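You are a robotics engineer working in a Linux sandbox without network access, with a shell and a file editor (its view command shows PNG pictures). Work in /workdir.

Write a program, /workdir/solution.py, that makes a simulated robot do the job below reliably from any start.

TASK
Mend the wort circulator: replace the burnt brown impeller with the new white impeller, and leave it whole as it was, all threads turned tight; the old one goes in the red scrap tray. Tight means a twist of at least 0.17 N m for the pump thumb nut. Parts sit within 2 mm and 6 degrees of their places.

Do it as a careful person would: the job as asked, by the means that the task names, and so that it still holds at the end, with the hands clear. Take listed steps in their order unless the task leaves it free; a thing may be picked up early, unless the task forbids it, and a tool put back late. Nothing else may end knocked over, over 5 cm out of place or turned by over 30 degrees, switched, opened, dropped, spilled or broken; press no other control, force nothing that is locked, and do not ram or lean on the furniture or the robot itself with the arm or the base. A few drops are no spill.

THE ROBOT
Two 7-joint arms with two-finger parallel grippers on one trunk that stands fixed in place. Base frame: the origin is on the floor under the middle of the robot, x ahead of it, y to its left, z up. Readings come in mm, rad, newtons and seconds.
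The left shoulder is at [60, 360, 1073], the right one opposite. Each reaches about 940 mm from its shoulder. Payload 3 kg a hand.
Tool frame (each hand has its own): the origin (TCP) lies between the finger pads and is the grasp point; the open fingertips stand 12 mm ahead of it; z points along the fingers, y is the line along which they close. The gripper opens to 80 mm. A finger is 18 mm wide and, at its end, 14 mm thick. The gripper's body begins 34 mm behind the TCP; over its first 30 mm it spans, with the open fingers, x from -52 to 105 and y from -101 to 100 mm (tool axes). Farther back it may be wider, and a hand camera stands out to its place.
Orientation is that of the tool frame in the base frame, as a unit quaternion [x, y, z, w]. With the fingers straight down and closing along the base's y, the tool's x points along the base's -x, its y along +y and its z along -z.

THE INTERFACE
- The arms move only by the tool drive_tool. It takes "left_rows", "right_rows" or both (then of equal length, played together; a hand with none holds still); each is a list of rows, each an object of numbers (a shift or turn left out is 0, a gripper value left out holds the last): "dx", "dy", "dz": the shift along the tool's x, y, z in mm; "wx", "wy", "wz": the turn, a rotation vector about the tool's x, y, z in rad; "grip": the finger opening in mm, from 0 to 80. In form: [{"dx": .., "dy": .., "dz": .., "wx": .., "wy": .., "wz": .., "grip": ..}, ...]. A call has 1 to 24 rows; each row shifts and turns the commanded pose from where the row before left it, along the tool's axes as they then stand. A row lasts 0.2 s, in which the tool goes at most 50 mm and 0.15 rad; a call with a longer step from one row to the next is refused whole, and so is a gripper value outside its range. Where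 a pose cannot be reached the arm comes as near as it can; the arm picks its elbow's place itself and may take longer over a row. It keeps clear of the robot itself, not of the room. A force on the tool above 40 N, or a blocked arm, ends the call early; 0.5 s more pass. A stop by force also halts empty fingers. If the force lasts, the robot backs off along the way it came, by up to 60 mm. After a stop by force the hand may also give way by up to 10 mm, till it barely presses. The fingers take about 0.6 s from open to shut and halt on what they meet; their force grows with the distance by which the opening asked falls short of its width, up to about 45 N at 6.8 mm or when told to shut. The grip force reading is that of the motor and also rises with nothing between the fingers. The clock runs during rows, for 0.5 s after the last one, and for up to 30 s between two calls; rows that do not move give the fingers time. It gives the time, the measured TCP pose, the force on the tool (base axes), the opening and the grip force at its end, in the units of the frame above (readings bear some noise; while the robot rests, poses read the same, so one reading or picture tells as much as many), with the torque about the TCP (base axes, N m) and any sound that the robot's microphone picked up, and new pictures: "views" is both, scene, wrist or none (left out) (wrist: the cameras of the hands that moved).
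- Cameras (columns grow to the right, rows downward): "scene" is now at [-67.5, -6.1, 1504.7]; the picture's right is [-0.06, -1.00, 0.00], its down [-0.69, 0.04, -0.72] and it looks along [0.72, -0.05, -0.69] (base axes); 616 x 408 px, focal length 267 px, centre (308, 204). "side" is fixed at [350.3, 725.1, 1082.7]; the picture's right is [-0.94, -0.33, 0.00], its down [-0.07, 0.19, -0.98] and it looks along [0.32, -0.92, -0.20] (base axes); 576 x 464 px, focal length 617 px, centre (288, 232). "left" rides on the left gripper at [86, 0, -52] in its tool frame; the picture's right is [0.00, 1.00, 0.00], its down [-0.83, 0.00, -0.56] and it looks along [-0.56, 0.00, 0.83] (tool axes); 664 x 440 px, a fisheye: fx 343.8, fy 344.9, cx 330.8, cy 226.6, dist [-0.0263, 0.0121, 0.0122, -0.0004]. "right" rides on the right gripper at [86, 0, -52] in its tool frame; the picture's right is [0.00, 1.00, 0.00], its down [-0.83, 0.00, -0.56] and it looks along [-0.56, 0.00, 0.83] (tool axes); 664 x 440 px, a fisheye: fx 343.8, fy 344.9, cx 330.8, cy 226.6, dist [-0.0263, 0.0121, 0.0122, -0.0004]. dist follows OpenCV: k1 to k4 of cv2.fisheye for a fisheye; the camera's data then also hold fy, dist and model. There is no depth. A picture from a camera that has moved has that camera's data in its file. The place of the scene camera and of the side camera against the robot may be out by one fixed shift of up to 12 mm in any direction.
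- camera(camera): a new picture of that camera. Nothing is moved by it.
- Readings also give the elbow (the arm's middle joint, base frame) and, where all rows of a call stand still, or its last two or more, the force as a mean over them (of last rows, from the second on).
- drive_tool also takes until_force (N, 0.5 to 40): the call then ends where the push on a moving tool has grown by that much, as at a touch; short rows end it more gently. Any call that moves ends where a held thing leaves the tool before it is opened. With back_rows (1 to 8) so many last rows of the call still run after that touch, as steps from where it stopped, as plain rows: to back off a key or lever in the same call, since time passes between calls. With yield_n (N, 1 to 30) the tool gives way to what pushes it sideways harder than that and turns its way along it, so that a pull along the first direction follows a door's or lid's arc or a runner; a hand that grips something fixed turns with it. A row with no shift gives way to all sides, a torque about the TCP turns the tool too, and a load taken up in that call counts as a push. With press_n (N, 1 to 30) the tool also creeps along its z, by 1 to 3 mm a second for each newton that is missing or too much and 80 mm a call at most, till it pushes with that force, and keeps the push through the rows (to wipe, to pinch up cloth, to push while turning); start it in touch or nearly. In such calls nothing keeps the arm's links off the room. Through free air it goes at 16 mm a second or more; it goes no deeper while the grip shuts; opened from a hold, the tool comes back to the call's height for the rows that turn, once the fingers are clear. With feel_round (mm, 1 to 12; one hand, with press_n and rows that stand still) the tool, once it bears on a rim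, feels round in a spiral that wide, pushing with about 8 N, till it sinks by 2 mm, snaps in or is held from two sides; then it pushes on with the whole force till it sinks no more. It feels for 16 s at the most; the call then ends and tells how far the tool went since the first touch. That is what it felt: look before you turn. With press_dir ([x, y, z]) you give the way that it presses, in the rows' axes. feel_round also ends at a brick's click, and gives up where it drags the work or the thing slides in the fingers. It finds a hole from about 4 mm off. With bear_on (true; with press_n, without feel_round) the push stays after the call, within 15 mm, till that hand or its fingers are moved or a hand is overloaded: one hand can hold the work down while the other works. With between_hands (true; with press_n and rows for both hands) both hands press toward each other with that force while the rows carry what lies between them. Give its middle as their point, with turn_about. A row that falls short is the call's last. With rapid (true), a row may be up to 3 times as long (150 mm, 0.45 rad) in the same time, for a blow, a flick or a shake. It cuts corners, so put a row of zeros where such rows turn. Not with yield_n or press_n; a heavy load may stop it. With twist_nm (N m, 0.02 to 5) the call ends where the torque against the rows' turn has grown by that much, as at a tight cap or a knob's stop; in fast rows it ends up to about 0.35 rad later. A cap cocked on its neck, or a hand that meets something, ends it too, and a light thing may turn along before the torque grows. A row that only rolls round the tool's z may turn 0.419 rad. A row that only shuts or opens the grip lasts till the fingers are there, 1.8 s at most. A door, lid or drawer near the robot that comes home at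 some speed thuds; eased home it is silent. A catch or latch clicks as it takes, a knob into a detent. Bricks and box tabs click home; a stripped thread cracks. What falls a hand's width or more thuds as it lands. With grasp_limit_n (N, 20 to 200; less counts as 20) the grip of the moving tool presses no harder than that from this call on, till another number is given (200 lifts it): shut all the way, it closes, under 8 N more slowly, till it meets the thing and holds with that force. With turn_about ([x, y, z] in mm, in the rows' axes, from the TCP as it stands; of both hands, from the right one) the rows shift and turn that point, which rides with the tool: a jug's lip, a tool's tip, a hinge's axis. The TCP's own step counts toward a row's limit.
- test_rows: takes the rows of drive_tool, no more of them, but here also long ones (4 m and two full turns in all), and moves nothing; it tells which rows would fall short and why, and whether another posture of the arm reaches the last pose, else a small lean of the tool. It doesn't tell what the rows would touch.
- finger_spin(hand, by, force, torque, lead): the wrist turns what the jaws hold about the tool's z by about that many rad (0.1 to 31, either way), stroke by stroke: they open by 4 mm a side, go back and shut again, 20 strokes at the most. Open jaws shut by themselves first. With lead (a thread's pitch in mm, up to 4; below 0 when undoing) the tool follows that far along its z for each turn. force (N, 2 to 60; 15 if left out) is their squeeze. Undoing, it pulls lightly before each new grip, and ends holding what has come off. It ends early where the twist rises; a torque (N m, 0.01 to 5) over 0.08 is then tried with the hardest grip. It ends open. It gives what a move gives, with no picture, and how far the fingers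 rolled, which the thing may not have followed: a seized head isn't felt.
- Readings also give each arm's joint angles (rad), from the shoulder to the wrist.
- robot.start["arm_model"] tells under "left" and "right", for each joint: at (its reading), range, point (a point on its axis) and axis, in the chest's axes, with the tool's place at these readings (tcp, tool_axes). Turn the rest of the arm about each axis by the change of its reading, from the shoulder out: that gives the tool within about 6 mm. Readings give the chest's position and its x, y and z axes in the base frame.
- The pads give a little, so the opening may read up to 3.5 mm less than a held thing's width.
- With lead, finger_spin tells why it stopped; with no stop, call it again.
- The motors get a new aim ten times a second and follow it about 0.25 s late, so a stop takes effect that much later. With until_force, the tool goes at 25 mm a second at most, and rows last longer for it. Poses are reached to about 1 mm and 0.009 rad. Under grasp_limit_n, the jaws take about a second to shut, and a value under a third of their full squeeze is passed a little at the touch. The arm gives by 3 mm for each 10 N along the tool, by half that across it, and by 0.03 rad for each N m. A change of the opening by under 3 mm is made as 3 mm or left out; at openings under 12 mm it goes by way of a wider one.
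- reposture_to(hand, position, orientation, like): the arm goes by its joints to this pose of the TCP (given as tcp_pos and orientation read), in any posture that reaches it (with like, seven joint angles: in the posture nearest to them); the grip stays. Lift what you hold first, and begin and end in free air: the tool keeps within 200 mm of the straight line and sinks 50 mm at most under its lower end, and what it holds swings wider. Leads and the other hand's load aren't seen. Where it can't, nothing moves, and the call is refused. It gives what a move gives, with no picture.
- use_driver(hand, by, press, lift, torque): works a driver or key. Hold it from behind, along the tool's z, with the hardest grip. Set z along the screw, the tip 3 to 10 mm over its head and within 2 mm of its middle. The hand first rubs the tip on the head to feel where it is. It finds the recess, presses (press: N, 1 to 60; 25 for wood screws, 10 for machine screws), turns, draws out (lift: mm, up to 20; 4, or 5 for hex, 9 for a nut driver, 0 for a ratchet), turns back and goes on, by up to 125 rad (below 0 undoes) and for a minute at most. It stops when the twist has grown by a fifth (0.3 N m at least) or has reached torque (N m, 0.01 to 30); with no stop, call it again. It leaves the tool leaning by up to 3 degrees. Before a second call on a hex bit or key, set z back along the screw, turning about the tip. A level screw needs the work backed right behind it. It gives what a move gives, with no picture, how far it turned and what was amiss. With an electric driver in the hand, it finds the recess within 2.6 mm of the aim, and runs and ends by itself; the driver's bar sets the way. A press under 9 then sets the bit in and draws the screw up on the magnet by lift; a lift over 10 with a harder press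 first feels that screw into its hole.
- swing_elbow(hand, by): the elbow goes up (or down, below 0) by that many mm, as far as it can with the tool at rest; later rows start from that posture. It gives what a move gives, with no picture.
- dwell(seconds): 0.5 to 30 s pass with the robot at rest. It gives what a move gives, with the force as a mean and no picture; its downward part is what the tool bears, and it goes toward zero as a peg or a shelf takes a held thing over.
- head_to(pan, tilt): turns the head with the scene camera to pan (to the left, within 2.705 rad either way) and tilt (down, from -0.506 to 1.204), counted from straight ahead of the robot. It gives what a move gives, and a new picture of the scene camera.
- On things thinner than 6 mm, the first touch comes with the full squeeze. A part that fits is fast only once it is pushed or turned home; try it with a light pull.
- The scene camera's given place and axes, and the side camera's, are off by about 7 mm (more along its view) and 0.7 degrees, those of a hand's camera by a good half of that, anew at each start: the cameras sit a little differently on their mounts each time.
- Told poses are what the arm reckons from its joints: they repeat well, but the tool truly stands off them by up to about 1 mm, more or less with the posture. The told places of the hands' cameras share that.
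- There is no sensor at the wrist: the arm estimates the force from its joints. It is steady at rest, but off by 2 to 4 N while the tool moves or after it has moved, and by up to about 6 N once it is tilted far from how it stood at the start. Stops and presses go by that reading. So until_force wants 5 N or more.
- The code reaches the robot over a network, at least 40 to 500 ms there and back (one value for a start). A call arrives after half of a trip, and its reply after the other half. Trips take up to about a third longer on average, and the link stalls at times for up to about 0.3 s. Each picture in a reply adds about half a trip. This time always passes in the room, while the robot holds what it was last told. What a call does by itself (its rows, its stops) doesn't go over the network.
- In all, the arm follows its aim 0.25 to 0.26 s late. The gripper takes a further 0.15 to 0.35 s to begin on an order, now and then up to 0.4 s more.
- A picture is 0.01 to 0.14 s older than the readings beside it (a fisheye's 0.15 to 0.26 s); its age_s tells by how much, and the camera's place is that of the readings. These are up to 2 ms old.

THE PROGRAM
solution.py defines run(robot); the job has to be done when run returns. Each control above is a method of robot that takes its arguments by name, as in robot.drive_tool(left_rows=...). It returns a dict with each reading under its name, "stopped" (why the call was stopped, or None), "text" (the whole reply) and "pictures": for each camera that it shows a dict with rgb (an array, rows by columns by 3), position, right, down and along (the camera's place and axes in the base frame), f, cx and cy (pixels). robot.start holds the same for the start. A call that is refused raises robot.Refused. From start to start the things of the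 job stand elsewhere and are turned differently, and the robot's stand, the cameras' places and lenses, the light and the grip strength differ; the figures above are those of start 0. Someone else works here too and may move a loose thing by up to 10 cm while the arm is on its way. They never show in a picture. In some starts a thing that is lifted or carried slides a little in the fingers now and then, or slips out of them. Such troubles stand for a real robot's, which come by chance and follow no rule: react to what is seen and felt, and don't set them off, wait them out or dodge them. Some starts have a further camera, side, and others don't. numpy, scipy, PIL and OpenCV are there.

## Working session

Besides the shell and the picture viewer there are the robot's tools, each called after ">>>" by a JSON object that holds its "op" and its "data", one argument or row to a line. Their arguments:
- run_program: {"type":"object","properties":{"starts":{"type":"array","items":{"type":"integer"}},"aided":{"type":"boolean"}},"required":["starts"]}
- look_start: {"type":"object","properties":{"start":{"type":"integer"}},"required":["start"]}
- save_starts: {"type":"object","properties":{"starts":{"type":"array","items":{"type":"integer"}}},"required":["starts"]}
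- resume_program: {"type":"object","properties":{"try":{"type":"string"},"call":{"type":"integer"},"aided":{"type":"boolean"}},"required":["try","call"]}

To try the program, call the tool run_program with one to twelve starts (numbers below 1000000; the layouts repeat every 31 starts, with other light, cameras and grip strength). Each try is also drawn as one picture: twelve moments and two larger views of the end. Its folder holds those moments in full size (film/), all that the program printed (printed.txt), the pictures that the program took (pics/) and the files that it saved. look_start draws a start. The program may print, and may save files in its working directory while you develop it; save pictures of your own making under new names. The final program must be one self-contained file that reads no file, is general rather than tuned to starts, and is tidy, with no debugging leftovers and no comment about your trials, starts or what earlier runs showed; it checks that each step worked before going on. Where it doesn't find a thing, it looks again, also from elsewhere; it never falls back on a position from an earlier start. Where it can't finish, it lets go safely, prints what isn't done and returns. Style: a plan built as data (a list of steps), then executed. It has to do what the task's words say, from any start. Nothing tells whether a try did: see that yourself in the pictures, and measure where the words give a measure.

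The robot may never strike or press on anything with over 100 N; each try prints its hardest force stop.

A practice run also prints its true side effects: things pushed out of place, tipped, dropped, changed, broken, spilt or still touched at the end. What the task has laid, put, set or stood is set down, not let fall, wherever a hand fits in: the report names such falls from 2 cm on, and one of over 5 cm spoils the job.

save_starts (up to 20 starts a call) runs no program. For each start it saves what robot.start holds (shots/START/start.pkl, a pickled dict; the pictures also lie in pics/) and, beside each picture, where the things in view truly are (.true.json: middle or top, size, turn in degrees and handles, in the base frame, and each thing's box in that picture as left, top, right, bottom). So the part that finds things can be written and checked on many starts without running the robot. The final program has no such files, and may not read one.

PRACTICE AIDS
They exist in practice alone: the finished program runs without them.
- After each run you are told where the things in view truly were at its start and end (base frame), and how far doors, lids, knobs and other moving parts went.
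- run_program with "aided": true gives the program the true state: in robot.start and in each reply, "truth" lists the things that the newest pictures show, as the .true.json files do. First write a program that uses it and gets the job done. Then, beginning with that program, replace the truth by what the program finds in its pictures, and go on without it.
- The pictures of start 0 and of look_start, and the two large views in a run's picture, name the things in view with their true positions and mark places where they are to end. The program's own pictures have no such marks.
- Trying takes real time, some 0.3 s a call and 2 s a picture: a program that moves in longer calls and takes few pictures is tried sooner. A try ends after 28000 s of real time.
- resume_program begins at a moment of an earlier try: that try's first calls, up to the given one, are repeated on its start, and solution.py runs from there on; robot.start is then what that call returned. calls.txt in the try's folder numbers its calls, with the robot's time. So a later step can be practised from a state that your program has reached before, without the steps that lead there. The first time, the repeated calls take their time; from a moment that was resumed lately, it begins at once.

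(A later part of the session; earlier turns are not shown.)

```bash
cd /workdir && cat src/50_scene.py
```

```text
# ---------------------------------------------------------------- what stands where

SURE = 0.45


class Scene:
    """What is believed about the pump, the table and the loose things."""

    def __init__(self):
        self.things = all_things()
        self.pump = self.table = None

    def solids(self, *apart_from):
        return [(PUMP, self.pump)] + [(thing.shape, thing.pose) for thing in self.things.values()
                                      if thing.pose is not None and thing not in apart_from]

    def set_pump(self, pose):
        """Places the pump as it is first found: whole, with the old impeller inside."""
        self.pump = pose
        for name in ('right nut', 'left nut', 'head', 'old impeller'):
            self.things[name].pose = pose @ self.things[name].seat

    def over_pump(self, pose):
        return flat_gap(pose, self.pump) < 75 and pose[2, 3] > self.pump[2, 3] + 30

    @staticmethod
    def distance(points, solids):
        return np.min([shape.distance(moved(inverse(pose), points)) for shape, pose in solids], axis=0)

    def room(self, shape, pose, solids):
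        """The least distance from a shape to these solids."""
        theirs = np.vstack([moved(place, other.points) for other, place in solids])
        return min(self.distance(moved(pose, shape.points), solids).min(), self.distance(theirs, [(shape, pose)]).min())

    def height(self, shape, pose):
        return moved(pose, shape.points)[:, 2].min() - self.pump[2, 3]

    def clutter_room(self, shape, pose):
        return self.table.clearance(moved(pose, shape.points)).min() if self.table else math.inf

    def crowding(self, thing, pose, grip, width):
        """A cost for how near the hand comes to other things when it holds the thing at this pose.

        It is endless if the open hand would touch anything there, or on its way in or out.
        """
        hand, tool, solids = hand_shape(round(width + FINGER_ROOM), whole=True), pose @ grip, self.solids(thing)
        height = self.height(hand, tool)
        if height < 1.2:
            return math.inf
        room, clutter = self.room(hand, tool, solids), self.clutter_room(hand, tool)
        way_out = [backed(tool, by) for by in (12, 25, HOVER)] + [raised(backed(tool, HOVER), 30)]
        if (room < 2 or clutter < -12
                or any(self.room(hand, at, solids) < 2 for at in way_out + [raised(tool, 15), raised(tool, 35)])
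                or any(self.room(hand, at, [(thing.shape, pose)]) < 1 for at in way_out)):
            return math.inf
        return 4 * max(2.5 - height, 0) + 3 * max(12 - room, 0) + 3 * max(15 - clutter, 0)

    def passable(self, arm, poses, floor):
        """Whether the hand and its load keep clear at all these poses, and above a floor."""
        solids = self.solids(arm.load)
        riders = [(hand_shape(round(arm.reading('opening')), whole=True), np.eye(4))]
        riders += [(arm.load.shape, arm.hold)] if arm.load else []
        return all(self.height(shape, pose @ hold) > floor and self.room(shape, pose @ hold, solids) > 6
                   and self.clutter_room(shape, pose @ hold) > 8 for pose in poses for shape, hold in riders)

    def route(self, arm, target):
        """The lowest way up, across and down to the target that keeps clear."""
        start = arm.aim
        floor = 62 if flat_gap(start, target) > 25 else 0
        for z in np.arange(min(start[2, 3], target[2, 3]), max(self.pump[2, 3] + 340, target[2, 3] + 1), 12):
            up, across = (raised(pose, max(z - pose[2, 3], 0)) for pose in (start, target))
            if self.passable(arm, arm.way(up, across, 10, 0.08), floor):
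                break
        return up, across, target

    def confirm(self, thing, views):
        """Fits the thing where it is believed to be, in the posture that suits best. Tells whether it is there."""
        others = self.solids(thing)
        score, pose = settle_on(views, thing, thing.pose, others)
        rivals = []
        if thing.seat is not None:
            rivals.append(settle_on(views, thing, pose, others, loose=True))
            if thing.dropped or not self.over_pump(thing.pose):
                rivals += self.candidates(thing, views, thing.place(), 0, thing.lies)
        return self.accept(thing, [(score, pose)] + [(rival - 0.05, pose) for rival, pose in rivals])

    def accept(self, thing, fits):
        """Takes the best of these fits for the thing's pose, if it is good enough, and tells whether it was."""
        good = [(score, pose) for score, pose in fits if score > SURE and self.could_rest(thing, pose)]
        if good:
            thing.pose = max(good, key=lambda fit: fit[0])[1]
        return bool(good)

    def tiles(self, thing, near, radius, level):
        """Search tiles round a point, with the spots in each where the thing could rest at this level."""
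        steps, others = TILE * np.arange(-math.ceil(radius / TILE), math.ceil(radius / TILE) + 1), self.solids(thing)
        for x, y in itertools.product(steps, steps):
            middle = np.array([near[0] + x, near[1] + y, self.pump[2, 3] + level])
            spots = middle + TILE_SHIFTS
            below, above = (self.distance(spots + (0, 0, z), others) for z in (0, thing.middle[2]))
            if level:
                free = below < thing.shape.high[0]
            else:
                mapped_as_clutter = 100 if thing.pose is None else 0
                free = self.table.look_up(self.table.to_clutter, spots) > -8 - mapped_as_clutter
                free &= self.table.look_up(self.table.to_edge, spots) > 0
            if math.hypot(x, y) < radius + TILE / 2 and (free & (above > 2)).any():
                yield middle, TILE_SHIFTS[free & (above > 2)]

    def could_rest(self, thing, pose):
        """Whether the thing would lie on something at this pose, and neither in nor on its like."""
        points = moved(pose, thing.shape.points)
        gaps = [(self.distance(points, [solid]).min(), solid[0] is thing.shape) for solid in self.solids(thing)]
        height = self.height(thing.shape, pose)
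        sunk = height < -2.5 or any(away < (-2 if alike else -5) for away, alike in gaps)
        borne = height < 5 or any(away < 5 for away, alike in gaps if not alike)
        return self.near_seat(thing, pose) or (borne and not sunk)

    def near_seat(self, thing, pose):
        if thing.seat is None:
            return False
        x, y, z = (inverse(self.pump @ thing.seat) @ pose)[:3, 3]
        return math.hypot(x, y) < 4 and -3 < z < thing.entry + 3

    def candidates(self, thing, views, near, radius, lies):
        """Fits of the thing round a point: on the table, and if it was dropped also on the pump."""
        others = self.solids(thing)
        fits = []
        for levels in [(0,)] + [(DECK, DECK + 9, DECK + 19)] * thing.dropped:
            tiles = [tile for level in levels for tile in self.tiles(thing, near, radius, level)]
            for lie in lies:
                found = search(views, thing, thing.rests(lie), tiles, others, loose=any(levels))
                fits += [(score - 0.04 * any(levels), pose) for score, pose in found]
        if thing.dropped:
            fits += [settle_on(views, thing, raised(self.pump @ thing.seat, z), others, loose=True)
                     for z in range(0, thing.entry + 3, 4)]
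        return fits

    def seek(self, thing, views, near, radius):
        """Searches round a point for the thing, first upright unless it was dropped. Tells whether it was found."""
        rounds = [thing.lies] if thing.dropped else [thing.lies[:1], thing.lies[1:]]
        return any(self.accept(thing, self.candidates(thing, views, near, radius, lies)) for lies in rounds)

    def review(self, view, *apart_from):
        """Follows things on the table that the picture shows to have been moved."""
        for thing in self.things.values():
            if thing.pose is None or thing in apart_from or self.over_pump(thing.pose):
                continue
            others = self.solids(thing)
            in_sight = view.shows(moved(thing.pose, thing.core), others).mean() > 0.6
            if in_sight and settle_on([view], thing, thing.pose, others)[0] < SURE - 0.15:
                self.accept(thing, self.candidates(thing, [view], thing.place(), 110, [thing.nearest_lie()]))

    def pump_as_seen(self, view):
        """The pump's pose by this one picture, which shares the arm's small errors at this spot."""
        return refine([view], PUMP, self.pump, self.pump, (1, 1, 0.5, 0.001, 0.001, 0.003), self.solids()[1:],
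                      reaches=(2, 1.5, 1, 1))

    def height_on_seat(self, thing, view):
        """How far above its seat the thing is seen to sit, or endless if it is not seen there."""
        seat, others = self.pump_as_seen(view) @ thing.seat, self.solids(thing)
        fits = [refine([view], thing.shape, raised(seat, z), seat, (0.15, 0.15, 2, 0.002, 0.002, 0.005), others,
                       reaches=(3, 2, 1.5, 1, 1)) for z in (0, 2, 4, 6)]
        score, pose = max(((likeness([view], thing, pose, others), pose) for pose in fits), key=lambda fit: fit[0])
        if score < SURE:
            return math.inf
        thing.pose = pose
        return pose[2, 3] - seat[2, 3]

    def fit_load(self, arm, view):
        """Finds how the thing sits in the fingers, where it may have slid or turned."""
        thing, others = arm.load, self.solids(arm.load)
        slides = [np.eye(4)] + [shift(z=4), shift(z=8), *(turn(y=angle) for angle in (-0.4, -0.2, 0.2, 0.4))]
        slides += [turn(z=angle) for angle in (-0.4, -0.2, 0.2, 0.4) if thing.period]
        fits = []
        for slide in slides:
            pose = refine([view], thing.shape, view.tool @ slide @ arm.hold, view.tool,
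                          (2, 0.7, 2, 0.01, 0.06, 0.1 if thing.period else 0.01), others, (6, 4, 3, 2, 1.5, 1, 1))
            fits.append((view.agreement(thing.shape, pose, others)[0] - 0.03 * bool(fits), pose))
        score, pose = max(fits, key=lambda fit: fit[0])
        if score > SURE - 0.15:
            thing.pose, arm.hold = pose, inverse(view.tool) @ pose


# ---------------------------------------------------------------- where things are to go

YAWS = np.radians(np.arange(0, 360, 15))


def postures(thing, lie, sways, yaw):
    """Ways to set the thing on a plane so that it comes to lie so, and how many degrees off balance each is.

    Those of a round thing have its y axis level.
    """
    tilt, side = lie
    sides, axes = ([side], np.eye(3)[:2]) if thing.period else ([0, 180] if tilt % 180 else [0], np.eye(3)[1:2])
    tips = [np.zeros(3)] + [sign * sway * axis for sway in sways for sign in (1, -1) for axis in axes]
    rests = [(thing.resting(turn(*np.radians(tip)) @ lying(tilt, side)), np.linalg.norm(tip))
             for tip in tips for side in sides]
    return (np.array([turn(z=yaw + more) @ rest for rest, _ in rests for more in YAWS]),
            np.repeat([sway for _, sway in rests], len(YAWS)))


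def combine(spots, spot_costs, rests, rest_costs=0.0):
    poses = np.array([shift(*spot) for spot in spots]).reshape(-1, 1, 4, 4) @ rests
    costs = np.asarray(spot_costs)[:, None] + rest_costs + np.zeros(len(rests))
    return poses.reshape(-1, 4, 4), costs.ravel()


class Goal:
    """Where a thing is to go. It offers poses for it, each with a cost, and tells whether a pose meets it.

    point: about where it is. lead: from how high the thing is let down to it. slack: how far above
    its pose the thing may come to rest. landmarks: the loose things by which it is found.
    """

    lead, slack, landmarks, tight_fit = 65.0, 3.0, (), False

    def __init__(self, scene, thing, arms):
        self.scene, self.thing, self.arms = scene, thing, arms


class OnPump(Goal):
    """In its own place on the pump. A nut counts as there once it sits on the start of its thread."""

    tight_fit = True

    def __init__(self, scene, thing, arms):
        super().__init__(scene, thing, arms)
        self.seat = scene.pump @ thing.seat
        self.point, self.lead = self.seat[:3, 3], thing.entry + 8
        self.slack = THREAD_LENGTH if thing.shape is NUT else 0.0

    def offers(self):
        yaws = [0.0] if self.thing.period else YAWS
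        return combine([self.point], [0.0], np.array([turn(z=yaw_of(self.seat) + yaw) for yaw in yaws]))

    def met(self, pose):
        turned = self.thing.period and abs(wrapped(yaw_of(pose) - yaw_of(self.seat))) > 0.07
        return (flat_gap(pose, self.seat) < 2 and -3 < pose[2, 3] - self.point[2] < self.slack + 1.8
                and tilt_of(pose) < 0.09 and not turned)


class InTray(Goal):
    """Set down on the floor of the tray, standing or lying as it comes."""

    def __init__(self, scene, thing, arms):
        super().__init__(scene, thing, arms)
        self.tray = scene.things['tray']
        self.point, self.landmarks = self.tray.place(), [self.tray]

    def offers(self):
        lie = self.thing.nearest_lie()
        reach = 1.0 if lie == UPRIGHT else 0.5
        spots = np.array([(x * reach, y * reach, TRAY_FLOOR) for x in (-18, 0, 18) for y in (-28, -14, 0, 14, 28)])
        return combine(moved(self.tray.pose, spots), 0.7 * np.hypot(*spots[:, :2].T),
                       postures(self.thing, lie, (), yaw_of(self.scene.pump))[0])

    def met(self, pose):
        x, y, _ = np.abs(moved(inverse(self.tray.pose) @ pose, self.thing.middle))
        low = self.scene.height(self.thing.shape, pose) < TRAY_FLOOR + 5
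        return x < 26 and y < 36 and low and not self.thing.dropped


class OnTable(Goal):
    """At a free spot on the table, from where an arm can take it on to a point, or else to its seat."""

    def __init__(self, scene, thing, arms, point=None, lie=UPRIGHT):
        super().__init__(scene, thing, arms)
        self.point, self.lie = moved(scene.pump, thing.seat[:3, 3]) if point is None else point, lie
        self.sways = thing.sways if thing.off_balance(lie) > 20 else ()

    def charts(self):
        """Maps of how far it is to other things, to the table's edge and to clutter."""
        table, solids = self.scene.table, self.scene.solids(self.thing)
        room = np.min([self.scene.distance(table.cells.reshape(-1, 3) + (0, 0, z), solids) for z in (3, 33, 60)], 0)
        return np.dstack([room.reshape(table.to_edge.shape), table.to_edge, table.to_clutter])

    def margins(self, charts, spots, rest):
        """The least of each map under the thing, if it rested so at each of these spots."""
        footprint = 4 * np.unique(np.rint(moved(rest, self.thing.shape.points) * (1, 1, 0) / 4), axis=0)
        return self.scene.table.look_up(charts, spots[:, None] + footprint).min(1)

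    def offers(self):
        spots = self.scene.table.spots
        tools = np.array([shift(*spot) @ pointing_down(0) for spot in spots + (0, 0, 30)])
        onward = [arm for arm in self.arms if arm.spare_reach(shift(*self.point) @ pointing_down(0)) > -5]
        spare = np.max([arm.spare_reach(tools) for arm in onward[:1] or self.arms], axis=0)
        spots, spare = spots[spare > 20], spare[spare > 20]
        (rests, sways), charts = postures(self.thing, self.lie, self.sways, yaw_of(self.scene.pump)), self.charts()
        spot_costs, rest_costs = 0.25 * np.linalg.norm((spots - self.point)[:, :2], axis=1), 3.0 * sways
        if self.lie != UPRIGHT:
            # To be righted from there, it should lie well within reach and with its top toward the robot.
            spot_costs += 0.5 * np.maximum(130 - spare, 0)
            rest_costs += 25 * (1 + rests[:, :2, 2] @ self.scene.pump[:2, 0])
        poses, costs = combine(spots, spot_costs, rests, rest_costs)
        margins = np.stack([self.margins(charts, spots, rest) for rest in rests], axis=1).reshape(-1, 3)
        costs += (0.6 * np.maximum((65, 110, 75) - margins, 0) + 2 * np.maximum(32 - margins, 0)).sum(1)
        poses, costs = poses[margins.min(1) > 12], costs[margins.min(1) > 12]
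        return np.concatenate([poses, raised(poses, 5)]), np.concatenate([costs, costs + 80])

    def met(self, pose):
        low = self.scene.height(self.thing.shape, pose) < 7
        return low and self.margins(self.charts(), np.zeros((1, 3)), pose).min() > 6


# ---------------------------------------------------------------- choosing grips

# Where on the pads a thing may be held, as x and z in the tool's axes, and what that costs.
PAD_SPOTS = [(x, z, 3 * abs(x) + cost) for x in (0, -5.5, 5.5) for z, cost in ((4.5, 0), (8.5, 15), (0, 15))]
PITCHES = np.radians(np.arange(-180, 180, 6))


@functools.lru_cache(None)
def grips(thing):
    """Ways to hold the thing, the best first: a cost, the tool's pose in the thing's axes, and the width."""
    found = [(40 * rank + 10 * abs(pitch) + cost, hold @ pointing_down(0, pitch) @ shift(-x, 0, -z), width)
             for rank, group in enumerate(thing.holds) for hold, width in group
             for pitch in PITCHES for x, z, cost in PAD_SPOTS]
    return sorted(found, key=lambda grip: grip[0])


def stances(thing):
    """The poses that the thing may be thought to have: a round one may be turned any way about its axis."""
    if thing.period:
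        return thing.pose[None]
    level = math.atan2(thing.pose[2, 1], thing.pose[2, 0])
    spins = YAWS if abs(thing.pose[2, 2]) > 0.98 else (level, level + math.pi)
    return np.array([thing.pose @ turn(z=spin) for spin in spins])


def fits_hand(thing, grip, width):
    """Whether nothing but the pads touches the thing, with the fingers shut or open."""
    points = moved(inverse(grip), thing.shape.points)
    hands = (hand_shape(round(width + more), whole=True) for more in (3, FINGER_ROOM))
    return all(min(hand.distance(points).min(), thing.shape.distance(moved(grip, hand.points)).min()) > 0.4
               for hand in hands)


def above_table(scene, tools):
    return (tools[:, 2, :3] @ HAND_CORNERS.T).min(1) + tools[:, 2, 3] > scene.pump[2, 3] + 1.2


def tool_costs(scene, arm, tools):
    """How awkward these tool poses are. It is better to have the camera on the robot's side."""
    costs, clear = np.full(len(tools), np.inf), above_table(scene, tools)
    costs[clear] = arm.strain(tools[clear]) + 6 * (1 + tools[clear, :2, 0] @ scene.pump[:2, 0])
    return costs


def best_pose(scene, arm, thing, grip, width, poses, costs, limit=math.inf):
    """The cheapest of these poses of the thing at which the arm can hold it so, with its cost."""
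    costs = costs + tool_costs(scene, arm, poses @ grip)
    best, refused = None, np.zeros((0, 3, 3))
    for index in np.argsort(costs)[:300]:
        if costs[index] >= limit:
            break
        tool = poses[index] @ grip
        if (np.abs(refused - tool[:3, :3]).max((1, 2)) < 0.1).sum() > 2:
            continue
        cost = costs[index] + scene.crowding(thing, poses[index], grip, width)
        if cost >= limit:
            continue
        if arm.can_reach(tool):
            limit, best = cost, poses[index]
        else:
            refused = np.append(refused, [tool[:3, :3]], axis=0)
    return (math.inf if best is None else limit), best


def plan_pick(scene, arms, thing, goal):
    """The arm, the thing's pose, the grip and the width that serve best both here and at the goal.

    arms lists each arm with the cost of using it.
    """
    (poses, costs), now = goal.offers(), stances(thing)
    _, sorts = np.unique(poses[:, 2].round(2), axis=0, return_index=True)
    options = []
    for cost, grip, width in grips(thing) if len(poses) else ():
        there = poses[sorts] @ grip
        leans = np.arccos(np.clip(-there[:, 2, 2], -1, 1))[above_table(scene, there)]
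        if len(leans) and leans.min() < MOST_LEAN:
            options += [(cost + extra, tool_costs(scene, arm, now @ grip).min(), costs.min() + lean_cost(leans.min()),
                         arm, grip, width) for arm, extra in arms]
    best, limit = None, math.inf
    for cost, least_here, least_there, arm, grip, width in sorted(options, key=lambda option: sum(option[:3])):
        if cost + least_here + least_there >= limit:
            break
        if not fits_hand(thing, grip, width):
            continue
        here, stance = best_pose(scene, arm, thing, grip, width, now, 0.0, limit - cost - least_there)
        if stance is not None:
            there, pose = best_pose(scene, arm, thing, grip, width, poses, costs, limit - cost - here)
            if pose is not None:
                limit, best = cost + here + there, (arm, stance, grip, width)
    return best
```

```bash
cd /workdir && cat src/60_job.py
```

```text
# ---------------------------------------------------------------- the work

# Where the hand goes to look: x, y, z in the pump's axes, then yaw, lean and roll in degrees.
OVERVIEWS = [(-130, -220, 300), (-130, 40, 300)]
OTHER_OVERVIEWS = [(-90, 230, 250), (-90, 0, 230), (-90, -300, 230)]
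CLOSE_LOOKS = [(-50, 0, 215), (-20, 0, 170, 0, -20), (-20, 0, 175, -25), (-20, 10, 175, -55, 0, 12),
               (-20, -10, 175, 55, 0, -12), (-25, -10, 175, 110)]

ATTEMPTS = 8
STROKE = 0.8
STROKE_OPENING = 32.0
STROKE_HEIGHT = 18.5
STROKES_PER_MM = 2 * math.pi / STROKE
TIGHT = 0.25


def strokes(way, count):
    """Rows that turn a thumb nut: shut, turn, open, turn back. A way of 1 tightens, -1 undoes."""
    forth, back = ([{'wz': sign * way * STROKE / 3}] * 3 for sign in (1, -1))
    return [{'grip': 0.0}, *forth, {'grip': STROKE_OPENING}, *back] * count


class Job:
    """The steps of the work. One arm works at a time, while the other rests clear of the table."""

    def __init__(self, robot):
        readings = dict(robot.start)
        self.arms = [Arm(robot, readings, side) for side in ('right', 'left')]
        self.scene = Scene()
        self.first_views = [arm.view(readings['pictures'][arm.side]) for arm in self.arms]

    # Getting about and looking

    def travel(self, target):
        self.arm.bend_elbow()
        self.arm.move(*self.scene.route(self.arm, target))

    def park(self):
        self.travel(self.arm.rest)

    def arm_choices(self):
        return [(arm, 60 * (arm is not self.arm) + 30 * (not arm.calibrated)) for arm in self.arms]

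    def work_with(self, arm):
        if arm is not self.arm:
            self.park()
            self.arm = arm
        if not arm.calibrated:
            self.calibrate([], pump_known=True)

    def look_from(self, x, y, z, yaw=0, lean=0, roll=0):
        """Takes a picture from a pose given in the pump's axes, or from as near to it as the arm reaches."""
        angles = np.radians([-self.arm.outward * yaw, lean, -self.arm.outward * roll])
        self.travel(self.arm.within_reach(self.scene.pump @ shift(x, y, z) @ pointing_down(*angles)))
        return self.arm.look()

    def look_at(self, thing, back, side, height):
        x, y, _ = moved(inverse(self.scene.pump), thing.place())
        return self.look_from(min(x - back, -20), y + side, height)

    def calibrate(self, views, pump_known):
        """Learns where the camera sits on the hand, and with it where the pump is, from pictures all round."""
        arm, scene = self.arm, self.scene
        shape = WHOLE_PUMP if scene.over_pump(scene.things['head'].pose) else PUMP
        for pose in CLOSE_LOOKS:
            views.append(self.look_from(*pose))
            if not pump_known and pose is CLOSE_LOOKS[0]:
                share, pump = pump_in(views[-1])
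                scene.set_pump(pump if share > SURE else scene.pump)
            arm.mount, pump = bundle(views, shape, arm.mount, scene.pump, 0.02 if pump_known else 8)
            if not pump_known:
                scene.set_pump(pump)
        for view in views:
            view.camera = view.tool @ arm.mount
        if np.median([view.agreement(shape, scene.pump)[0] for view in views]) < SURE:
            raise Mishap(f'the pictures of the {arm.side} hand do not agree on where the pump is')
        arm.calibrated = True

    def find(self, thing):
        """Looks for the thing where it was, then round about, then all over the table."""
        scene = self.scene
        if thing.pose is not None:
            near, view = thing.place(), self.arm.look()
            if scene.confirm(thing, [view]):
                return scene.review(view, thing, self.arm.load)
            views = [self.look_at(thing, 50, 0, 185)]
            if scene.confirm(thing, views):
                return
            views.append(self.look_at(thing, 90, 50, 220))
            if scene.seek(thing, views, near, 150):
                return
        for places in (OVERVIEWS, OTHER_OVERVIEWS):
            if scene.seek(thing, [self.look_from(*place) for place in places], scene.pump[:3, 3], 480):
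                return
        raise Trouble(f'the {thing.name} is nowhere to be seen')

    # Handling things

    def stages(self, thing, goal):
        """The goal, then places on the table at which to right the thing or leave it for the other arm."""
        lies = [lie for lie in thing.lies if lie[0] < thing.nearest_lie()[0] - 40] + [thing.nearest_lie()]
        return [goal] + [OnTable(self.scene, thing, self.arms, goal.point, lie) for lie in lies]

    def take(self, thing, goal):
        """Goes to the thing and takes hold of it, unless it turns out to lie otherwise than was thought."""
        plans = (plan_pick(self.scene, self.arm_choices(), thing, stage) for stage in self.stages(thing, goal))
        arm, stance, grip, width = next(filter(None, plans), (None,) * 4)
        if arm is None:
            self.find(thing)
            raise Mishap(f'no hand can get at the {thing.name}')
        self.work_with(arm)
        thing.pose = stance
        arm.open_to(width + FINGER_ROOM)
        self.travel(backed(stance @ grip, HOVER))
        self.find(thing)
        if gap(stance, thing.pose) < 6 and np.linalg.norm(rotation_between(stance, thing.pose)) < 0.2:
            self.reach_for(thing.pose @ grip, thing)
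            arm.grasp(thing, grip, width)

    def reach_for(self, tool, thing):
        self.travel(backed(tool, HOVER))
        self.arm.steady_at(backed(tool, HOVER))
        if self.arm.feel_toward(backed(self.arm.aim, -HOVER), 5):
            self.arm.move(backed(tool, HOVER))
            raise Mishap(f'the fingers met something on their way to the {thing.name}')
        self.arm.steady_at(tool)

    def carry(self, thing, stages):
        """Brings the held thing over the first of these goals that the hand can serve. Gives it and the pose."""
        arm, scene = self.arm, self.scene
        clear = (scene.pump @ thing.seat)[2, 3] + thing.entry + 8 - thing.pose[2, 3]
        if arm.feel_upward(max(clear, 4) if scene.over_pump(thing.pose) else 8, 4, force=30):
            arm.open_to(arm.width + FINGER_ROOM)
            raise Mishap(f'the {thing.name} does not come away')
        for _ in range(4):
            options = ((stage, best_pose(scene, arm, thing, inverse(arm.hold), arm.width, *stage.offers())[1])
                       for stage in stages)
            goal, pose = next((option for option in options if option[1] is not None), (None, None))
            if goal is None:
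                raise Mishap(f'there is no place within reach for the {thing.name}')
            self.travel(raised(pose @ inverse(arm.hold), goal.lead))
            for landmark in goal.landmarks:
                self.find(landmark)
            self.travel(raised(pose @ inverse(arm.hold), goal.lead))
            view = arm.look()
            scene.fit_load(arm, view)
            scene.review(view, thing)
            grip = inverse(arm.hold)
            if goal.met(pose) and arm.strain(pose @ grip) + scene.crowding(thing, pose, grip, arm.width) < math.inf:
                return goal, scene.pump_as_seen(view) @ inverse(scene.pump) @ pose if goal.tight_fit else pose
        raise Mishap(f'the place for the {thing.name} does not stay clear')

    def set_down(self, thing, goal, pose):
        arm = self.arm
        above = raised(pose @ inverse(arm.hold), goal.lead)
        arm.move(above)
        arm.steady_at(above)

        def short():
            return thing.pose[2, 3] - pose[2, 3] > goal.slack + 1.5

        arm.feel_upward(-goal.lead - 7, 2.5)
        if short() and goal.tight_fit:
            arm.drive([{}, {}], press_n=10, feel_round=4, press_dir=[float(part) for part in -arm.aim[2, :3]])
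        if short():
            raise Mishap(f'the {thing.name} does not go down into its place')
        arm.open_to(arm.width + FINGER_ROOM)
        thing.pose = raised(pose, np.clip(thing.pose[2, 3] - pose[2, 3], 0, goal.slack) if goal.tight_fit else 0)
        thing.dropped = thing.off_balance(thing.nearest_lie()) > 5
        arm.move(backed(arm.aim, HOVER))

    def go_to_nut(self, nut, way):
        """Puts the open fingers round the nut, where they pass the head, and gives the strokes' first pose."""
        over_stud = self.scene.pump @ nut.seat @ shift(0, math.copysign(0.6, nut.seat[1, 3]), STROKE_HEIGHT)
        ends = [(arm, extra, np.array([over_stud @ pointing_down(yaw + sign * way * STROKE / 2) for sign in (1, -1)]))
                for arm, extra in self.arm_choices() for yaw in (math.pi / 2, -math.pi / 2)]
        arm, _, (start, _) = min(ends, key=lambda option: option[1] + option[0].strain(option[2]).max())
        self.work_with(arm)
        arm.open_to(STROKE_OPENING)
        self.travel(raised(start, HOVER))
        start = self.scene.pump_as_seen(arm.look()) @ inverse(self.scene.pump) @ start
        self.reach_for(start, nut)
        return start

    def turn_nut(self, start, way, count, **options):
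        """Makes strokes, and tells whether they were stopped. The hand ends open at their first pose."""
        stopped = self.arm.drive(strokes(way, count), **options)
        if stopped:
            self.arm.open_to(STROKE_OPENING)
            self.arm.move(start)
            self.arm.steady_at(start)
        return bool(stopped)

    # The steps of the plan

    def find_pump(self):
        def views():
            yield from self.first_views
            for arm, yaw, lean in itertools.product(self.arms, (0, -0.7, 0.7), (0, -0.4)):
                arm.move(shift(*arm.rest[:3, 3]) @ pointing_down(yaw, lean))
                yield arm.look()

        pump = next((pose for share, pose in map(pump_in, views()) if share > SURE), None)
        if pump is None:
            raise Trouble('the pump is nowhere to be seen')
        self.scene.set_pump(pump)
        self.arms[1].move(self.arms[1].rest)

    def survey(self):
        scene = self.scene
        self.arm.open_to(80)
        overviews = [self.look_from(*place) for place in OVERVIEWS]
        views = []
        self.calibrate(views, pump_known=False)
        for view in overviews:
            view.camera = view.tool @ self.arm.mount
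        views = overviews + views
        for thing in (scene.things['tray'], scene.things['new impeller']):
            scene.table = Table(scene.pump, views, scene.solids())
            if not scene.seek(thing, views[:3], scene.pump[:3, 3], 480):
                self.find(thing)
        scene.table = Table(scene.pump, views, scene.solids())

    def unscrew(self, name):
        """Turns the nut until a light pull lifts it, and keeps hold of it."""
        nut = self.scene.things[name]
        if nut.dropped:
            return
        start, (_, grip, width) = self.go_to_nut(nut, -1), grips(nut)[0]
        self.turn_nut(start, -1, round(THREAD_LENGTH * STROKES_PER_MM))
        for _ in range(20):
            self.turn_nut(start, -1, 3)
            self.arm.move(raised(start, THREAD_LENGTH + grip[2, 3] - STROKE_HEIGHT))
            nut.pose = self.arm.aim @ inverse(grip)
            self.arm.grasp(nut, grip, width)
            if not self.arm.feel_upward(6, 1, force=8):
                return
            self.arm.open_to(STROKE_OPENING)
            self.arm.move(start)
        raise Trouble(f'the {name} does not come off its thread')

    def bring(self, name, kind):
        """Moves the thing until it is seen to be at its goal."""
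        thing = self.scene.things[name]
        goal = kind(self.scene, thing, self.arms)
        for _ in range(3 * ATTEMPTS):
            if self.arm.load:
                self.set_down(thing, *self.carry(thing, self.stages(thing, goal)))
                continue
            if thing.dropped or goal.met(thing.pose):
                self.find(thing)
            if goal.met(thing.pose):
                return
            self.take(thing, goal)
        raise Trouble(f'the {name} does not stay in its place')

    def tighten(self, name):
        """Turns the nut until its twist stops the hand six times running, with strokes in which the fingers slip."""
        nut = self.scene.things[name]
        start = self.go_to_nut(nut, 1)
        stops = 0
        for _ in range(60):
            stops = stops + 1 if self.turn_nut(start, 1, 1 if stops else 3, twist_nm=TIGHT) else 0
            if stops in (3, 6):
                self.turn_nut(start, 1, 6)
            if stops == 6:
                break
        self.arm.move(raised(start, HOVER))
        view = self.look_at(nut, 30, 0, 165)
        height = self.scene.height_on_seat(nut, view)
        if stops < 6 or height > 1:
            self.bring(name, OnPump)
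            raise Mishap(f'the {name} is not yet tight on the head')

    def check_pump(self):
        view = self.look_from(-30, 0, 175)
        for name in ('head', 'right nut', 'left nut'):
            if self.scene.height_on_seat(self.scene.things[name], view) > 1.5:
                raise Trouble(f'the {name} does not sit in its place')

    # Running them

    def do(self, step):
        for attempts_left in reversed(range(ATTEMPTS)):
            try:
                if self.arm.load is None and self.arm.reading('opening') < STROKE_OPENING - 4:
                    self.arm.open_to(STROKE_OPENING)
                return step.action(self, *step.arguments)
            except Mishap as mishap:
                print(f'{step.title}: {mishap}')
                if not attempts_left:
                    raise

    def give_up(self):
        """Sets down what is held and takes the hand away, as far as that can be done."""
        arm, thing = self.arm, self.arm.load
        if thing:
            with contextlib.suppress(Trouble, arm.robot.Refused):
                self.set_down(thing, *self.carry(thing, self.stages(thing, OnTable(self.scene, thing, self.arms))))
        with contextlib.suppress(Trouble, arm.robot.Refused):
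            if arm.load:
                arm.feel_upward(-self.scene.height(thing.shape, thing.pose) - 5, 3)
            arm.open_to(min(80, arm.reading('opening') + FINGER_ROOM))
            if self.scene.pump is not None:
                self.park()


def step(title, action, *arguments):
    return types.SimpleNamespace(title=title, action=action, arguments=arguments)


PLAN = [
    step('find the pump', Job.find_pump),
    step('look over the table', Job.survey),
    step('unscrew the right nut', Job.unscrew, 'right nut'),
    step('set the right nut aside', Job.bring, 'right nut', OnTable),
    step('unscrew the left nut', Job.unscrew, 'left nut'),
    step('set the left nut aside', Job.bring, 'left nut', OnTable),
    step('set the head aside', Job.bring, 'head', OnTable),
    step('put the old impeller in the tray', Job.bring, 'old impeller', InTray),
    step('fit the new impeller', Job.bring, 'new impeller', OnPump),
    step('put the head back', Job.bring, 'head', OnPump),
    step('put the right nut on its stud', Job.bring, 'right nut', OnPump),
    step('put the left nut on its stud', Job.bring, 'left nut', OnPump),
    step('tighten the right nut', Job.tighten, 'right nut'),
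    step('tighten the left nut', Job.tighten, 'left nut'),
    step('see that the pump is whole', Job.check_pump),
    step('see that the old impeller is in the tray', Job.bring, 'old impeller', InTray),
    step('take the hands away', Job.park),
]


def run(robot):
    job = Job(robot)
    for number, current in enumerate(PLAN):
        try:
            job.do(current)
        except (Trouble, robot.Refused) as trouble:
            job.give_up()
            print(f'Stopped: {trouble}. Not done:', '; '.join(left.title for left in PLAN[number:]))
            return
    print('Done: the new impeller is in, the pump is whole and tight, and the old impeller is in the tray.')
```

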